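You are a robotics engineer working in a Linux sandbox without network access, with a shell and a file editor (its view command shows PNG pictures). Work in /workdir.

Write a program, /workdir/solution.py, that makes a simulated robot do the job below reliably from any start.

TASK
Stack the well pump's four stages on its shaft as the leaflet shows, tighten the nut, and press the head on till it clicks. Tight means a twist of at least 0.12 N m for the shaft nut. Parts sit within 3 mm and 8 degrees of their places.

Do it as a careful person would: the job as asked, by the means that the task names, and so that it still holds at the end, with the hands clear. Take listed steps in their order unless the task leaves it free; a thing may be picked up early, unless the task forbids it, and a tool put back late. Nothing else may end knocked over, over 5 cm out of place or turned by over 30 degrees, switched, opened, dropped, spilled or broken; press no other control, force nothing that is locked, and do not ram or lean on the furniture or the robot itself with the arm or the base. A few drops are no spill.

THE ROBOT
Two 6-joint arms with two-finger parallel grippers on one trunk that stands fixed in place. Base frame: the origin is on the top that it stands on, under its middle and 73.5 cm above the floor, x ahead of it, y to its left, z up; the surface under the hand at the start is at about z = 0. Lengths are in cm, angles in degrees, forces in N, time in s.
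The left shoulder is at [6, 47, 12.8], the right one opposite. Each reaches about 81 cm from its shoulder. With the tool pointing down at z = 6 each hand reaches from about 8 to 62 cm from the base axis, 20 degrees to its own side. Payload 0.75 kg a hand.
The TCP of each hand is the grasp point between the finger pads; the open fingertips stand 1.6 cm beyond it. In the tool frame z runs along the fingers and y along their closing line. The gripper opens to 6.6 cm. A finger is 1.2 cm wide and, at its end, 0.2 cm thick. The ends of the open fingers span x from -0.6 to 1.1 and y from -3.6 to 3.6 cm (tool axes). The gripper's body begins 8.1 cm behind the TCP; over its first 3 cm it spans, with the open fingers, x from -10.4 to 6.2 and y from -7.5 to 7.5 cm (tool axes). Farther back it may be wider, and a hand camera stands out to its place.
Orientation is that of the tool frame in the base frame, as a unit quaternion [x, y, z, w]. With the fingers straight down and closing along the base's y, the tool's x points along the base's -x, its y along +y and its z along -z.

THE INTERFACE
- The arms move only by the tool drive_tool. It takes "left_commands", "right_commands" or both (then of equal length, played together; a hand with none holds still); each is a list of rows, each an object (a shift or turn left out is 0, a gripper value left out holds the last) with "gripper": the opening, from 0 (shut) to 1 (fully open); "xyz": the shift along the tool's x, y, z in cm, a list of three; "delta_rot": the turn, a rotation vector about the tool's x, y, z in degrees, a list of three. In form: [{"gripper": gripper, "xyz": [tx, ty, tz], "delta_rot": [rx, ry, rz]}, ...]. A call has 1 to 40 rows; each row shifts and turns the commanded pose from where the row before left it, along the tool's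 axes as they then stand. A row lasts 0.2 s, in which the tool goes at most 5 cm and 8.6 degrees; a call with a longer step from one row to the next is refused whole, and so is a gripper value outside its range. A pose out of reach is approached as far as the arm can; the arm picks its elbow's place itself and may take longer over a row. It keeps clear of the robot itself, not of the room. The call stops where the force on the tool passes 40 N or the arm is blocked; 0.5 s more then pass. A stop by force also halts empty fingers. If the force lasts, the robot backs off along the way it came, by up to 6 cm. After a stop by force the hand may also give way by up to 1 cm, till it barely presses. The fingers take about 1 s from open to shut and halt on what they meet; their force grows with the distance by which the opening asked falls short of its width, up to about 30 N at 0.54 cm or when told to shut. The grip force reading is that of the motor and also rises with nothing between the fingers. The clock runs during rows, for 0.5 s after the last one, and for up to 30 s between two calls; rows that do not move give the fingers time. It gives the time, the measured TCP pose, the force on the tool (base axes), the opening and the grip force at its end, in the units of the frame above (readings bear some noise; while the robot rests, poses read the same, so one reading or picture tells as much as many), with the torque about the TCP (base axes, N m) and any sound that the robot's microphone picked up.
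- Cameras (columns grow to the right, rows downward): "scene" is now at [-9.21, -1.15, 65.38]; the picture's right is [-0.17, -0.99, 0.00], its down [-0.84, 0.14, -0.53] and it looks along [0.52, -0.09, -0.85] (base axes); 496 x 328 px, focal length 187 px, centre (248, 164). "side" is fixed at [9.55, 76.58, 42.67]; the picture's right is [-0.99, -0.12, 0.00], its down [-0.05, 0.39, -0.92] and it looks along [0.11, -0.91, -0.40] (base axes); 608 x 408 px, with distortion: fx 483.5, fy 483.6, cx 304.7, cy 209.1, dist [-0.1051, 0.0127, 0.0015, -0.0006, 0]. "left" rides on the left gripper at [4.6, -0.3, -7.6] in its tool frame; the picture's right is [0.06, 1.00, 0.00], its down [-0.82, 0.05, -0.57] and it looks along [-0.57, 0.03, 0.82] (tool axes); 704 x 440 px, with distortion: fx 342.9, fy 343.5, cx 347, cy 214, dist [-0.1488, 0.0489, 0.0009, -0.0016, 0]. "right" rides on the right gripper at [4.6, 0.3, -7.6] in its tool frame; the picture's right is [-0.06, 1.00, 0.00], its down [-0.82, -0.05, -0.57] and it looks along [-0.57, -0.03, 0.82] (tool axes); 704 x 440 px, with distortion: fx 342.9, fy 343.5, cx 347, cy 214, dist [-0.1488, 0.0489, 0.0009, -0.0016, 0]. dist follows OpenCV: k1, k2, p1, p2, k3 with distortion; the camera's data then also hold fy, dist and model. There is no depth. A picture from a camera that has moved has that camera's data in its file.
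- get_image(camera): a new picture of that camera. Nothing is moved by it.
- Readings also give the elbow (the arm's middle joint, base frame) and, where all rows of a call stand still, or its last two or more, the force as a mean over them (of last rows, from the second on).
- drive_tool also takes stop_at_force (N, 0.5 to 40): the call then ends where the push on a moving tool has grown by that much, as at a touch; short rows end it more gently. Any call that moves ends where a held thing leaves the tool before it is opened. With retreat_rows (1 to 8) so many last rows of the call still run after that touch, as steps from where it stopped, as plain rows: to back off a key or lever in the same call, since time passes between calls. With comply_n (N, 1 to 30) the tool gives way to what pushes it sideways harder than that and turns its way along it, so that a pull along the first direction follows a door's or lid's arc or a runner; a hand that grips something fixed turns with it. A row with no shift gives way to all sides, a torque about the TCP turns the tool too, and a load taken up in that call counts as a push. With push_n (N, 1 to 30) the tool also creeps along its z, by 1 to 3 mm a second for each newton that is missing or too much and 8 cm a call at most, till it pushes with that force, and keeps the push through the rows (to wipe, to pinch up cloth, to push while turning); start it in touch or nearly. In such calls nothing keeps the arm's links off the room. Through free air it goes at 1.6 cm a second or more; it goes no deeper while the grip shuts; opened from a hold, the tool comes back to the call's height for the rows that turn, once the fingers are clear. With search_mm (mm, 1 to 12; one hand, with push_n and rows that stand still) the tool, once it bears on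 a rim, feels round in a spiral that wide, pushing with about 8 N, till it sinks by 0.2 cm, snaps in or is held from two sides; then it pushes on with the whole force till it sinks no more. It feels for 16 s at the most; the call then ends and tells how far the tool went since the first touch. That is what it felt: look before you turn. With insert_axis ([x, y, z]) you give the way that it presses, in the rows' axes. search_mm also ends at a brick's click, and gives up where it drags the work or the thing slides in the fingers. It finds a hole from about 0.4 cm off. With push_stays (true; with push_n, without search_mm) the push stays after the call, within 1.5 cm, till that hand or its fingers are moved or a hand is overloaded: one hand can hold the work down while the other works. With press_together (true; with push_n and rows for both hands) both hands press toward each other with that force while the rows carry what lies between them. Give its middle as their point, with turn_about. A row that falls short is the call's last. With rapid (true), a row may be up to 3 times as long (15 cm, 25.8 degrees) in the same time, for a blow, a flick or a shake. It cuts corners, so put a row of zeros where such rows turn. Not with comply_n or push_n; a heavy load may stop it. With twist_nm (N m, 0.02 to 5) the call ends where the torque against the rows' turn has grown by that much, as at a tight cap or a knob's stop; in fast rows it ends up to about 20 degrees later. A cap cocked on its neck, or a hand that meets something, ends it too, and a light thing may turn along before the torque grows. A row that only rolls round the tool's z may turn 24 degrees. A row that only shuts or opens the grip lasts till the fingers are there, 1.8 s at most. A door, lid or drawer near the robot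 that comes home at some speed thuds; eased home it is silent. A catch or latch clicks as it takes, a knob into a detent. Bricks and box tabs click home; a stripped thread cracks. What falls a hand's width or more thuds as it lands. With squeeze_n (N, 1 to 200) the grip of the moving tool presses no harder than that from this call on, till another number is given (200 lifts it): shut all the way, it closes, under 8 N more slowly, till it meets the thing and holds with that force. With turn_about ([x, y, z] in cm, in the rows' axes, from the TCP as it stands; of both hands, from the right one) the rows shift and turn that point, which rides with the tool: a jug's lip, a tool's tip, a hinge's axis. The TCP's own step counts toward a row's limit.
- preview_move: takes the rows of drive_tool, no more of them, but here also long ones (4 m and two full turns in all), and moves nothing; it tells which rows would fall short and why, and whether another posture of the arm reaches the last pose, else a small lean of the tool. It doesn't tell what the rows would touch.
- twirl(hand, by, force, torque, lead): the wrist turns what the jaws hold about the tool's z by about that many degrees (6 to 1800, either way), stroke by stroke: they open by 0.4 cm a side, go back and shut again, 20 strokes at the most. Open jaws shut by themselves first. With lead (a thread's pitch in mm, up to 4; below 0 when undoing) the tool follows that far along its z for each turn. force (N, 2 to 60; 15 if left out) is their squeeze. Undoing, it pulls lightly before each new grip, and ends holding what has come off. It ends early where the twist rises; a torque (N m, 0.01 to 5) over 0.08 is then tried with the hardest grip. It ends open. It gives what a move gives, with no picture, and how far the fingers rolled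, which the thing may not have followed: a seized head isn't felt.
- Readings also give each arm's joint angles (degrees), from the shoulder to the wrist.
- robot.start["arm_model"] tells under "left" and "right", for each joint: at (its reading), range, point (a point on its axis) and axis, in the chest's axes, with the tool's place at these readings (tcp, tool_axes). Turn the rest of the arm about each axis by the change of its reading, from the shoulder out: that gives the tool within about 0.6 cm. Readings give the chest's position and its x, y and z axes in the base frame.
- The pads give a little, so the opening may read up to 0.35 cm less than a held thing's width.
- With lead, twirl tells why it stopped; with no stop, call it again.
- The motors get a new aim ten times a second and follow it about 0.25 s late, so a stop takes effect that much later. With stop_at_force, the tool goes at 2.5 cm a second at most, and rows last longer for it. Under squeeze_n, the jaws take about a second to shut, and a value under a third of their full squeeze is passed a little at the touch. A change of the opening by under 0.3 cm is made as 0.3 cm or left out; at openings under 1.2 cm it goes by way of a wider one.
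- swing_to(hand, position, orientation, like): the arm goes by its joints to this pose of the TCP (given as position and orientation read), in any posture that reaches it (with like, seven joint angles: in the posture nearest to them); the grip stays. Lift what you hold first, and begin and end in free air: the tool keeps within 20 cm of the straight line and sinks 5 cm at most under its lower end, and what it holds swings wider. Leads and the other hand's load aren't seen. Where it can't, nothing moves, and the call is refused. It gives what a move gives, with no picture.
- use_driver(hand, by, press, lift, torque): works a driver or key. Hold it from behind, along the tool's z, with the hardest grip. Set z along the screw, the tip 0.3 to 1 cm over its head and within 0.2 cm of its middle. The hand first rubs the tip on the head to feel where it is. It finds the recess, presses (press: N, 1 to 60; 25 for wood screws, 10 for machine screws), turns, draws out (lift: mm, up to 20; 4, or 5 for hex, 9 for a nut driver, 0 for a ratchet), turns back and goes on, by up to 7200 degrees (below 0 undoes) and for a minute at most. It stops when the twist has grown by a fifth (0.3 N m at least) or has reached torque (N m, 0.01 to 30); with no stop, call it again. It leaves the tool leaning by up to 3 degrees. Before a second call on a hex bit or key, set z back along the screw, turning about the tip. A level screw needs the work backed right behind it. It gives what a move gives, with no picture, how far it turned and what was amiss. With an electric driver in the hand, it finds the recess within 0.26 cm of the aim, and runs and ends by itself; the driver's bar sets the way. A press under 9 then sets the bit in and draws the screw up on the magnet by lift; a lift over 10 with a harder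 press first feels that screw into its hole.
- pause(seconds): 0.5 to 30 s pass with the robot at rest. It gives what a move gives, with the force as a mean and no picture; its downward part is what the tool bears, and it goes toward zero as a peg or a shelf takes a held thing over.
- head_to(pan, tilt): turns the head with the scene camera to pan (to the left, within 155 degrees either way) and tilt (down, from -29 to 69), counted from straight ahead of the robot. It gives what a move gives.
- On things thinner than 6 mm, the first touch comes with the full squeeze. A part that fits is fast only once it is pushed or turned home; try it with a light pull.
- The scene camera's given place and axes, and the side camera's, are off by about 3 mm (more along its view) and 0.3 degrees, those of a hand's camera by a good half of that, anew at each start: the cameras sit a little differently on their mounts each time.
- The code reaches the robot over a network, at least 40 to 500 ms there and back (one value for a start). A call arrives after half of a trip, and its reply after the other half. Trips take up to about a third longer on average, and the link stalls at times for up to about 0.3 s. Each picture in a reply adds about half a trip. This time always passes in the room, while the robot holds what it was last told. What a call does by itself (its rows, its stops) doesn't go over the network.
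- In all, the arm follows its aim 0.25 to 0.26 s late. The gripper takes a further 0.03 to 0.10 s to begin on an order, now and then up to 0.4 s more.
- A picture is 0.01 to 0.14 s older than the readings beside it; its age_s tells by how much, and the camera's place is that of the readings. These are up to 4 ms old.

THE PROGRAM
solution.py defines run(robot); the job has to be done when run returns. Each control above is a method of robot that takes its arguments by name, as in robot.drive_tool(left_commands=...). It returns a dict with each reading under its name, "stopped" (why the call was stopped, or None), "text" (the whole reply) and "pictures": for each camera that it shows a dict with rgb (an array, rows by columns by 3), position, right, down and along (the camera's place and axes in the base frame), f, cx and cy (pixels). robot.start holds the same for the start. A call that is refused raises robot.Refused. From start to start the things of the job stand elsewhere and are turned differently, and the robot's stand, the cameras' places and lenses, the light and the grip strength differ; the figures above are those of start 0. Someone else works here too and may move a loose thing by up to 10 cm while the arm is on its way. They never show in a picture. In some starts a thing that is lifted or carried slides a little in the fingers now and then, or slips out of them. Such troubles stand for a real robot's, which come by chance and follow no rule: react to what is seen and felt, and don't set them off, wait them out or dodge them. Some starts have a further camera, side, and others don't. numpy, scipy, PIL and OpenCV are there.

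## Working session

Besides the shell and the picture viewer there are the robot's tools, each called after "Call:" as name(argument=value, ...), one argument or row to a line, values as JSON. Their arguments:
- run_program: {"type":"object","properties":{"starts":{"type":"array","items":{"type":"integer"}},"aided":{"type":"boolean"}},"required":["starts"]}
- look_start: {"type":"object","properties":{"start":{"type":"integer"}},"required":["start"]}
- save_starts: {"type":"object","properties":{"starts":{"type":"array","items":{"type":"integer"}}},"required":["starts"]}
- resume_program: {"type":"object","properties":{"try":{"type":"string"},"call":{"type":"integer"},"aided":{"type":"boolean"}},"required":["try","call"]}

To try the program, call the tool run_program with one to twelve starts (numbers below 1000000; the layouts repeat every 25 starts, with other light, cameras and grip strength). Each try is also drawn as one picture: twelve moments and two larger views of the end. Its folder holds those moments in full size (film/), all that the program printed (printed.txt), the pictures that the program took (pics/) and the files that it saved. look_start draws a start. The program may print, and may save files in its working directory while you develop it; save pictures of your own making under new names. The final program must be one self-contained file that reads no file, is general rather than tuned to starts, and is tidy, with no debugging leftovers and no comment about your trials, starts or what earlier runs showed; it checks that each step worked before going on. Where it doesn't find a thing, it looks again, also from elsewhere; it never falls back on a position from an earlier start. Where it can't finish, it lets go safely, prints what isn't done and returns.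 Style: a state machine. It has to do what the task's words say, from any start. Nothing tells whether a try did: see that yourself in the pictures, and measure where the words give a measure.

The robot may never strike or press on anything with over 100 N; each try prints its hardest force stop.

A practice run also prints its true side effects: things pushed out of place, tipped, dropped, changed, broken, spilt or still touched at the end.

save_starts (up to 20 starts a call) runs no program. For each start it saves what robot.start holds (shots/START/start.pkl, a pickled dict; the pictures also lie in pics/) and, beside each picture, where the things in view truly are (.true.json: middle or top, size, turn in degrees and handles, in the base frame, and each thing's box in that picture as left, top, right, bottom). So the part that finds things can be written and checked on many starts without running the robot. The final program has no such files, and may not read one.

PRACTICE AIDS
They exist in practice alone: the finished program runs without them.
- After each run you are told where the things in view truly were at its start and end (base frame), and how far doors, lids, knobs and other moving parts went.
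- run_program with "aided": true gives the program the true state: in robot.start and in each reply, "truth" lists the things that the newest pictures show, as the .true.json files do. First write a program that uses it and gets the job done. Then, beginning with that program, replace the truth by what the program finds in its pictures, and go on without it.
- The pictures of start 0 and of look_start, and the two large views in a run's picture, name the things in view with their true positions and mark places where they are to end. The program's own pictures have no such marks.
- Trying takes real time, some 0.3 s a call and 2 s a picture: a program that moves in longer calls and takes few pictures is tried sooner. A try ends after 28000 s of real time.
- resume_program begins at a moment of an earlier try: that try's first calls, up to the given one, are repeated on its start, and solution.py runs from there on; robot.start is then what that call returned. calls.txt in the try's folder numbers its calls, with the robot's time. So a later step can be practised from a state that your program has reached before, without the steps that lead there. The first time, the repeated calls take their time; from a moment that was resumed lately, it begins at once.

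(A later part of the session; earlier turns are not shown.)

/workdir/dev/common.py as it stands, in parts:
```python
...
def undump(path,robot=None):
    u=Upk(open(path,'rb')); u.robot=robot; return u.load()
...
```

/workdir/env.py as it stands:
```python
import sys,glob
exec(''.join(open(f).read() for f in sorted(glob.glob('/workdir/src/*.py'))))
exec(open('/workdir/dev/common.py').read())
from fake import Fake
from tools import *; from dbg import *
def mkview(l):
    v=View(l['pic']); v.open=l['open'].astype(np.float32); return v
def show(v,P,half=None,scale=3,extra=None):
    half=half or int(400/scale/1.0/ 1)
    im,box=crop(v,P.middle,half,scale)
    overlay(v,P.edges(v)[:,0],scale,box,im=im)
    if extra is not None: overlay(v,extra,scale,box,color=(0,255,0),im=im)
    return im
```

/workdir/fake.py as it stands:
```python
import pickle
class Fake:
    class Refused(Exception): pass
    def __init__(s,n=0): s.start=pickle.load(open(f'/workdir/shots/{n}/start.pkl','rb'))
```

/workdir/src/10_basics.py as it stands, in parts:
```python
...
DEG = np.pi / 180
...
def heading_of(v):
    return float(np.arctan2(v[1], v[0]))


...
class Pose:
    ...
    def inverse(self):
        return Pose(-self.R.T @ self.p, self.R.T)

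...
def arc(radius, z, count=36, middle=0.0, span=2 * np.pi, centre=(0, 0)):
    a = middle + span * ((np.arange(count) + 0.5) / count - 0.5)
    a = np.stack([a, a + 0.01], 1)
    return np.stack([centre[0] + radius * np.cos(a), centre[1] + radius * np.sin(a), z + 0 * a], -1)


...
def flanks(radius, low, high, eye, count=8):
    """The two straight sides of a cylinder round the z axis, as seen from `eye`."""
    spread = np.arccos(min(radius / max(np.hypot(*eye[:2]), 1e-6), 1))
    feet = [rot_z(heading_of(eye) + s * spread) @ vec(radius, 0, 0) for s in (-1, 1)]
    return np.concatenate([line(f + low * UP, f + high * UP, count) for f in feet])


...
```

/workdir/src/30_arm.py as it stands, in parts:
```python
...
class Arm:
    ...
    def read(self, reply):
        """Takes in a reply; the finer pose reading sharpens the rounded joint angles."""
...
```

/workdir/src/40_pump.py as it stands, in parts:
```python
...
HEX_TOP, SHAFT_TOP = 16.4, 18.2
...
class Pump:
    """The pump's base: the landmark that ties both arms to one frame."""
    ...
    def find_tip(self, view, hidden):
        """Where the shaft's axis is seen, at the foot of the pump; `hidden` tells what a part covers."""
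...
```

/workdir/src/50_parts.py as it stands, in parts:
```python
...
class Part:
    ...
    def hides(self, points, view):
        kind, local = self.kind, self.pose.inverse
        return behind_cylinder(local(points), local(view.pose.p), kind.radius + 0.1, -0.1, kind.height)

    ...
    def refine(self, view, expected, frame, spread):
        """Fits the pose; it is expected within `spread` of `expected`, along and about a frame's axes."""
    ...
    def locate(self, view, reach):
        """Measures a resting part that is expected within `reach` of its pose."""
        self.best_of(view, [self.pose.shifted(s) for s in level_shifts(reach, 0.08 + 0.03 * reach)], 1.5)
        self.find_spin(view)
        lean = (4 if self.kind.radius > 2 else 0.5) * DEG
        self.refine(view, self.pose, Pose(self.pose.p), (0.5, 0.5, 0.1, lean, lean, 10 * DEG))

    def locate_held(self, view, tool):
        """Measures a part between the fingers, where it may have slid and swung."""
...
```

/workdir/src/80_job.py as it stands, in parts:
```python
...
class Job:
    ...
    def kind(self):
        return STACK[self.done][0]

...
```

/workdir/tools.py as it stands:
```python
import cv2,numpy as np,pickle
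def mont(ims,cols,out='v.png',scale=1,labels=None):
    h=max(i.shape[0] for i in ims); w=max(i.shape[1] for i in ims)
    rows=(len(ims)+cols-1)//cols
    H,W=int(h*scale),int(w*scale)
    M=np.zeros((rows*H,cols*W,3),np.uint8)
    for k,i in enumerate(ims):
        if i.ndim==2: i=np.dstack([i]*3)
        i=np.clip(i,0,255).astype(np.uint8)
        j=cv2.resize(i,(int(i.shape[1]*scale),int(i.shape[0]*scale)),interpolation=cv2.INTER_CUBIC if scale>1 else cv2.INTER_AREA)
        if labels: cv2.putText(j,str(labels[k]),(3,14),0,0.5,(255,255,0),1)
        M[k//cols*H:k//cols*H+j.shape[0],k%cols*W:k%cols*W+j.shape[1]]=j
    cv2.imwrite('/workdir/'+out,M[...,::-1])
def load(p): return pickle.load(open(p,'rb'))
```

```bash
cd /workdir; grep -v "^\[" runs/017_start0/printed.txt | awk '/^  lower/{s=s" "$2">"$NF; next} {if(s){print s; s=""}; print}' | cut -c1-200 | head -90; python3 - <<'E'
exec(open('env.py').read())
L=undump('runs/017_start0/log.pkl')
ims=[]
for l in L[-9:]:
    v=mkview(l); P=Part(l['part'].kind,l['part'].pose); ex=None
    if l['state']=='line_up':
        P.pose=l['tool']*l['held']; P.locate_held(v,l['tool'])
        pump=Pump(l['pump']); ax=pump.find_tip(v,lambda p:P.hides(p,v)); eye=pump.pose.inverse(v.pose.p)
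        ex=np.r_[arc(0.32, SHAFT_TOP, 14, heading_of(-eye), 2.4),flanks(0.385, SHAFT_TOP - 1.2, SHAFT_TOP - 0.15, eye, 12)][:,0]+ax
    elif l['state']=='inspect': P.locate(v,1.2)
    else: P.refine(v,P.pose,Pose(P.pose.p),(0.05, 0.05, 0.4, 2 * DEG, 2 * DEG, 5 * DEG))
    ims.append(show(v,P,150,1.6,ex) if P.kind.radius>2 else show(v,P,110,2.2,ex))
mont(ims,5)
E
```

```text
   diffuser left mid [ 20.95 -15.54   2.6 ] yaw -42 tilt 0.3 sup 0.64 truth [20.9, -15.3, 2.6] yaw -47.0 tilt 0 tooltilt 36 
   open 5.86 force 29.7 pad in part [-0.    0.    1.17]
   diffuser left mid [35.22 -9.88 22.59] yaw -30 tilt 0.5 sup 0.61 truth [35.2, -9.8, 22.6] yaw -36.0 tilt 0 tooltilt 36 ('axis', array([0.05, 0.01, 0.  ]))
 18.12>] 17.1>17.37] 16.57>16.63] 15.83>15.96] 15.16>15.16] 13.16>13.56] 11.56>11.94] 9.94>10.34] 8.34>] 6.7>7.11] 5.11>5.59]
  wiggle [ 0.08 -0.18  5.23]
 4.4>5.16]
  seated [ 0.05 -0.05  5.2 ] 0.56
   diffuser left mid [ 35.24 -10.05   6.6 ] yaw -29 tilt 0.1 sup 0.56 truth [35.3, -10.0, 6.6] yaw -35.0 tilt 0 tooltilt 36 
   impeller right mid [25.16  4.12  2.34] yaw -120 tilt 0.3 sup 0.94 truth [25.2, 4.0, 2.4] yaw -90.0 tilt 0 tooltilt 32 
   open 4.9 force 29.6 pad in part [-0.16 -0.09  0.15]
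   impeller right mid [35.19 -9.87 21.29] yaw 180 tilt 0.3 sup 0.76 truth [35.2, -9.9, 21.3] yaw -150.0 tilt 0 tooltilt 32 ('axis', array([0., 0., 0.]))
 18.0>18.23] 17.43>] 16.8>16.99] 16.19>16.53] 15.73>16.06] 15.26>15.58] 13.58>13.78] 11.78>] 10.0>10.13] 8.13>8.34] 7.3>8.15]
  seated [0.02 0.06 8.09] 0.66
   impeller right mid [35.22 -9.93  8.69] yaw -179 tilt 0.2 sup 0.66 truth [35.2, -10.0, 8.7] yaw -150.0 tilt 0 tooltilt 32 
   spacer right mid [44.65 -7.47  1.8 ] yaw 58 tilt 0.1 sup 0.62 truth [44.7, -7.5, 1.8] yaw 57.0 tilt 0 tooltilt 10 
   open 1.47 force 29.8 pad in part [ 0.08 -0.02  0.27]
   spacer right mid [35.23 -9.7  21.48] yaw 60 tilt 1.2 sup 0.78 truth [35.2, -9.7, 21.5] yaw 60.0 tilt 0 tooltilt 9 ('axis', array([-0.01,  0.03,  0.  ]))
 17.92>17.96] 17.16>17.35] 16.55>16.57] 15.77>15.92] 15.12>15.31] 13.31>13.38] 11.38>11.59] 9.59>9.99] 8.5>9.24]
  seated [-0.06  0.03  9.35] 0.63
   spacer right mid [35.13 -9.96  9.95] yaw 60 tilt 0.7 sup 0.63 truth [35.2, -10.0, 9.9] yaw 59.0 tilt 0 tooltilt 9 
   diffuser right mid [ 46.71 -42.96   2.54] yaw 50 tilt 1.0 sup 0.76 truth [46.6, -43.0, 2.6] yaw 53.0 tilt 0 tooltilt 22 
   open 5.86 force 29.9 pad in part [-0.03  0.03  1.01]
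   diffuser right mid [35.09 -9.73 21.74] yaw 91 tilt 1.6 sup 0.56 truth [35.1, -9.8, 21.8] yaw 94.0 tilt 1 tooltilt 23 ('axis', array([0., 0., 0.]))
 17.84>17.57] 16.77>16.77] 15.97>] 15.3>15.37] 13.37>13.38] 11.38>11.43] 9.43>9.45] 7.45>8.31]
  wiggle [-0.03  0.02  7.79]
 6.8>7.49]
  seated [0.03 0.04 7.56] 0.56
   diffuser right mid [35.24 -9.93  8.96] yaw 96 tilt 1.2 sup 0.56 truth [35.3, -9.9, 9.0] yaw 93.0 tilt 0 tooltilt 23 
   impeller right mid [34.37  4.07  2.39] yaw -96 tilt 0.1 sup 0.94 truth [34.4, 4.0, 2.4] yaw -66.0 tilt 0 tooltilt 16 
   open 4.9 force 29.8 pad in part [-0.06  0.04  0.19]
   impeller right mid [35.26 -9.75 21.46] yaw -121 tilt 0.6 sup 0.67 truth [35.3, -9.8, 21.5] yaw -90.0 tilt 0 tooltilt 16 ('axis', array([0., 0., 0.]))
 18.09>18.27] 17.47>17.73] 16.93>] 16.3>] 15.7>15.87] 15.07>15.38] 13.38>13.59] 11.59>11.72] 9.72>10.39]
  seated [ 0.03  0.07 10.43] 0.66
   impeller right mid [35.22 -9.93 11.03] yaw -122 tilt 0.8 sup 0.66 truth [35.2, -10.0, 11.1] yaw -89.0 tilt 0 tooltilt 16 
   spacer left mid [45.38 10.14  1.76] yaw -84 tilt 0.1 sup 0.56 truth [45.4, 10.1, 1.8] yaw -84.0 tilt 0 tooltilt 32 
   open 1.5 force 30.0 pad in part [-0.02 -0.04  0.4 ]
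   spacer left mid [35.33 -9.97 21.46] yaw -120 tilt 2.2 sup 0.73 truth [35.3, -10.0, 21.4] yaw -119.0 tilt 0 tooltilt 30 ('axis', array([0.02, 0.05, 0.  ]))
 17.77>17.38] 16.58>16.34] 15.54>15.12] 13.12>12.84] 10.9>11.69]
  seated [ 0.03  0.02 11.74] 0.51
   spacer left mid [35.23 -9.99 12.34] yaw -120 tilt 0.7 sup 0.51 truth [35.2, -10.0, 12.3] yaw -120.0 tilt 0 tooltilt 30 
   diffuser right mid [ 34.57 -38.87   2.54] yaw -95 tilt 0.7 sup 0.76 truth [34.5, -38.9, 2.6] yaw -98.0 tilt 0 tooltilt 16 
   open 5.89 force 29.6 pad in part [ 0.02 -0.02  1.12]
   diffuser right mid [35.15 -9.86 21.76] yaw -75 tilt 1.1 sup 0.54 truth [35.1, -9.9, 21.8] yaw -77.0 tilt 1 tooltilt 17 ('axis', array([0., 0., 0.]))
 17.84>17.71] 16.91>16.85] 16.05>] 15.4>15.35] 13.35>13.52] 11.52>11.76] 9.76>10.01] 9.2>9.86]
  seated [0.03 0.09 9.96] 0.59
   diffuser right mid [35.23 -9.91 11.36] yaw -73 tilt 0.1 sup 0.59 truth [35.3, -9.9, 11.4] yaw -77.0 tilt 0 tooltilt 17 
   impeller right mid [34.35 13.3   2.37] yaw -24 tilt 0.3 sup 0.92 truth [34.4, 13.2, 2.4] yaw -54.0 tilt 0 tooltilt 32 
   open 4.9 force 29.8 pad in part [-0.   -0.05  0.05]
   impeller right mid [35.14 -9.84 20.78] yaw -60 tilt 0.9 sup 0.81 truth [35.1, -9.9, 20.8] yaw -90.0 tilt 1 tooltilt 32 ('axis', array([0., 0., 0.]))
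 17.96>18.06] 17.26>17.35] 16.55>16.62] 15.82>16.01] 15.21>15.45] 13.45>13.48] 12.1>13.04]
  seated [ 0.04  0.04 12.83] 0.63
   impeller right mid [35.23 -9.96 13.43] yaw -60 tilt 0.3 sup 0.63 truth [35.2, -10.0, 13.4] yaw -91.0 tilt 0 tooltilt 32 
   spacer left mid [47.55 21.45  1.71] yaw 50 tilt 0.1 sup 0.54 truth [47.7, 21.4, 1.8] yaw 51.0 tilt 0 tooltilt 32 
   open 1.5 force 30.0 pad in part [-0.03 -0.05  0.59]
   spacer left mid [ 34.93 -10.08  21.46] yaw 59 tilt 2.3 sup 0.80 truth [34.9, -10.1, 21.4] yaw 61.0 tilt 1 tooltilt 30 ('axis', array([0.04, 0.04, 0.  ]))
 17.69>17.42] 16.62>16.38] 15.58>] 13.4>14.08]
  seated [ 0.05  0.01 14.08] 0.51
   spacer left mid [ 35.25 -10.    14.68] yaw 60 tilt 1.1 sup 0.51 truth [35.2, -10.0, 14.6] yaw 61.0 tilt 0 tooltilt 30 
   diffuser right mid [ 15.79 -31.22   1.92] yaw 87 tilt 12.9 sup 0.65 truth [15.7, -31.3, 2.0] yaw 87.0 tilt 12 tooltilt 0 
   open 5.89 force 29.8 pad in part [0.03 0.   1.14]
   diffuser right mid [ 35.57 -10.21  21.79] yaw 45 tilt 0.8 sup 0.66 truth [35.6, -10.2, 21.8] yaw 45.0 tilt 1 tooltilt 1 ('axis', array([0., 0., 0.]))
 17.9>17.84] 17.04>16.98] 16.18>16.31] 15.51>15.78] 14.98>15.12] 13.12>13.24] 11.6>12.35]
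  seated [ 0.    0.08 12.38] 0.55
   diffuser right mid [35.24 -9.93 13.78] yaw 45 tilt 1.6 sup 0.55 truth [35.3, -9.9, 13.8] yaw 45.0 tilt 0 tooltilt 1 
   bush right mid [15.71 21.78  0.69] yaw -61 tilt 0.1 sup 0.71 truth [15.8, 21.6, 0.8] yaw -61.0 tilt 0 tooltilt 32 
   open 1.7 force 30.1 pad in part [-0.04  0.02  0.5 ]
   bush right mid [35.35 -9.71 21.93] yaw -105 tilt 2.2 sup 0.77 truth [35.2, -9.9, 22.1] yaw -105.0 tilt 0 tooltilt 30 ('axis', array([0.03, 0.04, 0.  ]))
 18.07>18.12] 17.32>17.39] 16.59>16.67] 15.87>16.27] 15.47>] 14.9>15.15] 14.5>15.04]
  seated [-0.02  0.02 15.27] 0.57
   bush right mid [35.19 -9.97 16.07] yaw -105 tilt 1.3 sup 0.57 truth [35.2, -9.9, 16.0] yaw -104.0 tilt 0 tooltilt 30 
   spider right mid [ 47.12 -21.04   2.45] yaw -8 tilt 0.5 sup 0.75 truth [47.1, -21.1, 2.5] yaw -9.0 tilt 0 tooltilt 16 
   open 5.89 force 29.5 pad in part [0.03 0.04 0.75]
   spider right mid [35.08 -9.65 21.89] yaw 0 tilt 0.1 sup 0.67 truth [35.1, -9.7, 21.9] yaw -1.0 tilt 1 tooltilt 16 ('axis', array([0., 0., 0.]))
 17.95>17.96] 17.16>17.24] 16.44>16.54] 15.74>16.08] 15.28>15.61] 14.81>15.12] 14.0>14.71]
  seated [ 0.03  0.13 14.73] 0.72
   spider right mid [35.22 -9.88 16.03] yaw -0 tilt 0.7 sup 0.72 truth [35.3, -9.9, 16.0] yaw -2.0 tilt 0 tooltilt 16 
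   washer left mid [31.91 21.38  2.12] yaw -90 tilt 0.2 sup 0.70 truth [32.2, 21.5, 2.1] yaw -90.0 tilt 0 tooltilt 32 
   open 1.7 force 30.2 pad in part [-0.    0.21 -0.28]
   washer left mid [35.49 -9.9  20.51] yaw -149 tilt 0.6 sup 0.76 truth [35.5, -10.1, 20.4] yaw -150.0 tilt 0 tooltilt 32 ('axis', array([0.06, 0.04, 0.  ]))
 17.84>18.29]
  wiggle [-0.05  0.01 18.  ]
 17.2>17.97]
  wiggle [-0.05  0.04 17.52]
 16.72>17.47]
  wiggle [-0.05  0.03 17.46]
 16.66>17.46]
Traceback (most recent call last):
  File "solution.py", line 1250, in dev_loop
    state=job.advance(state) if hasattr(job,'advance') else state(); report(job,name)
                                                            ~~~~~^^
```

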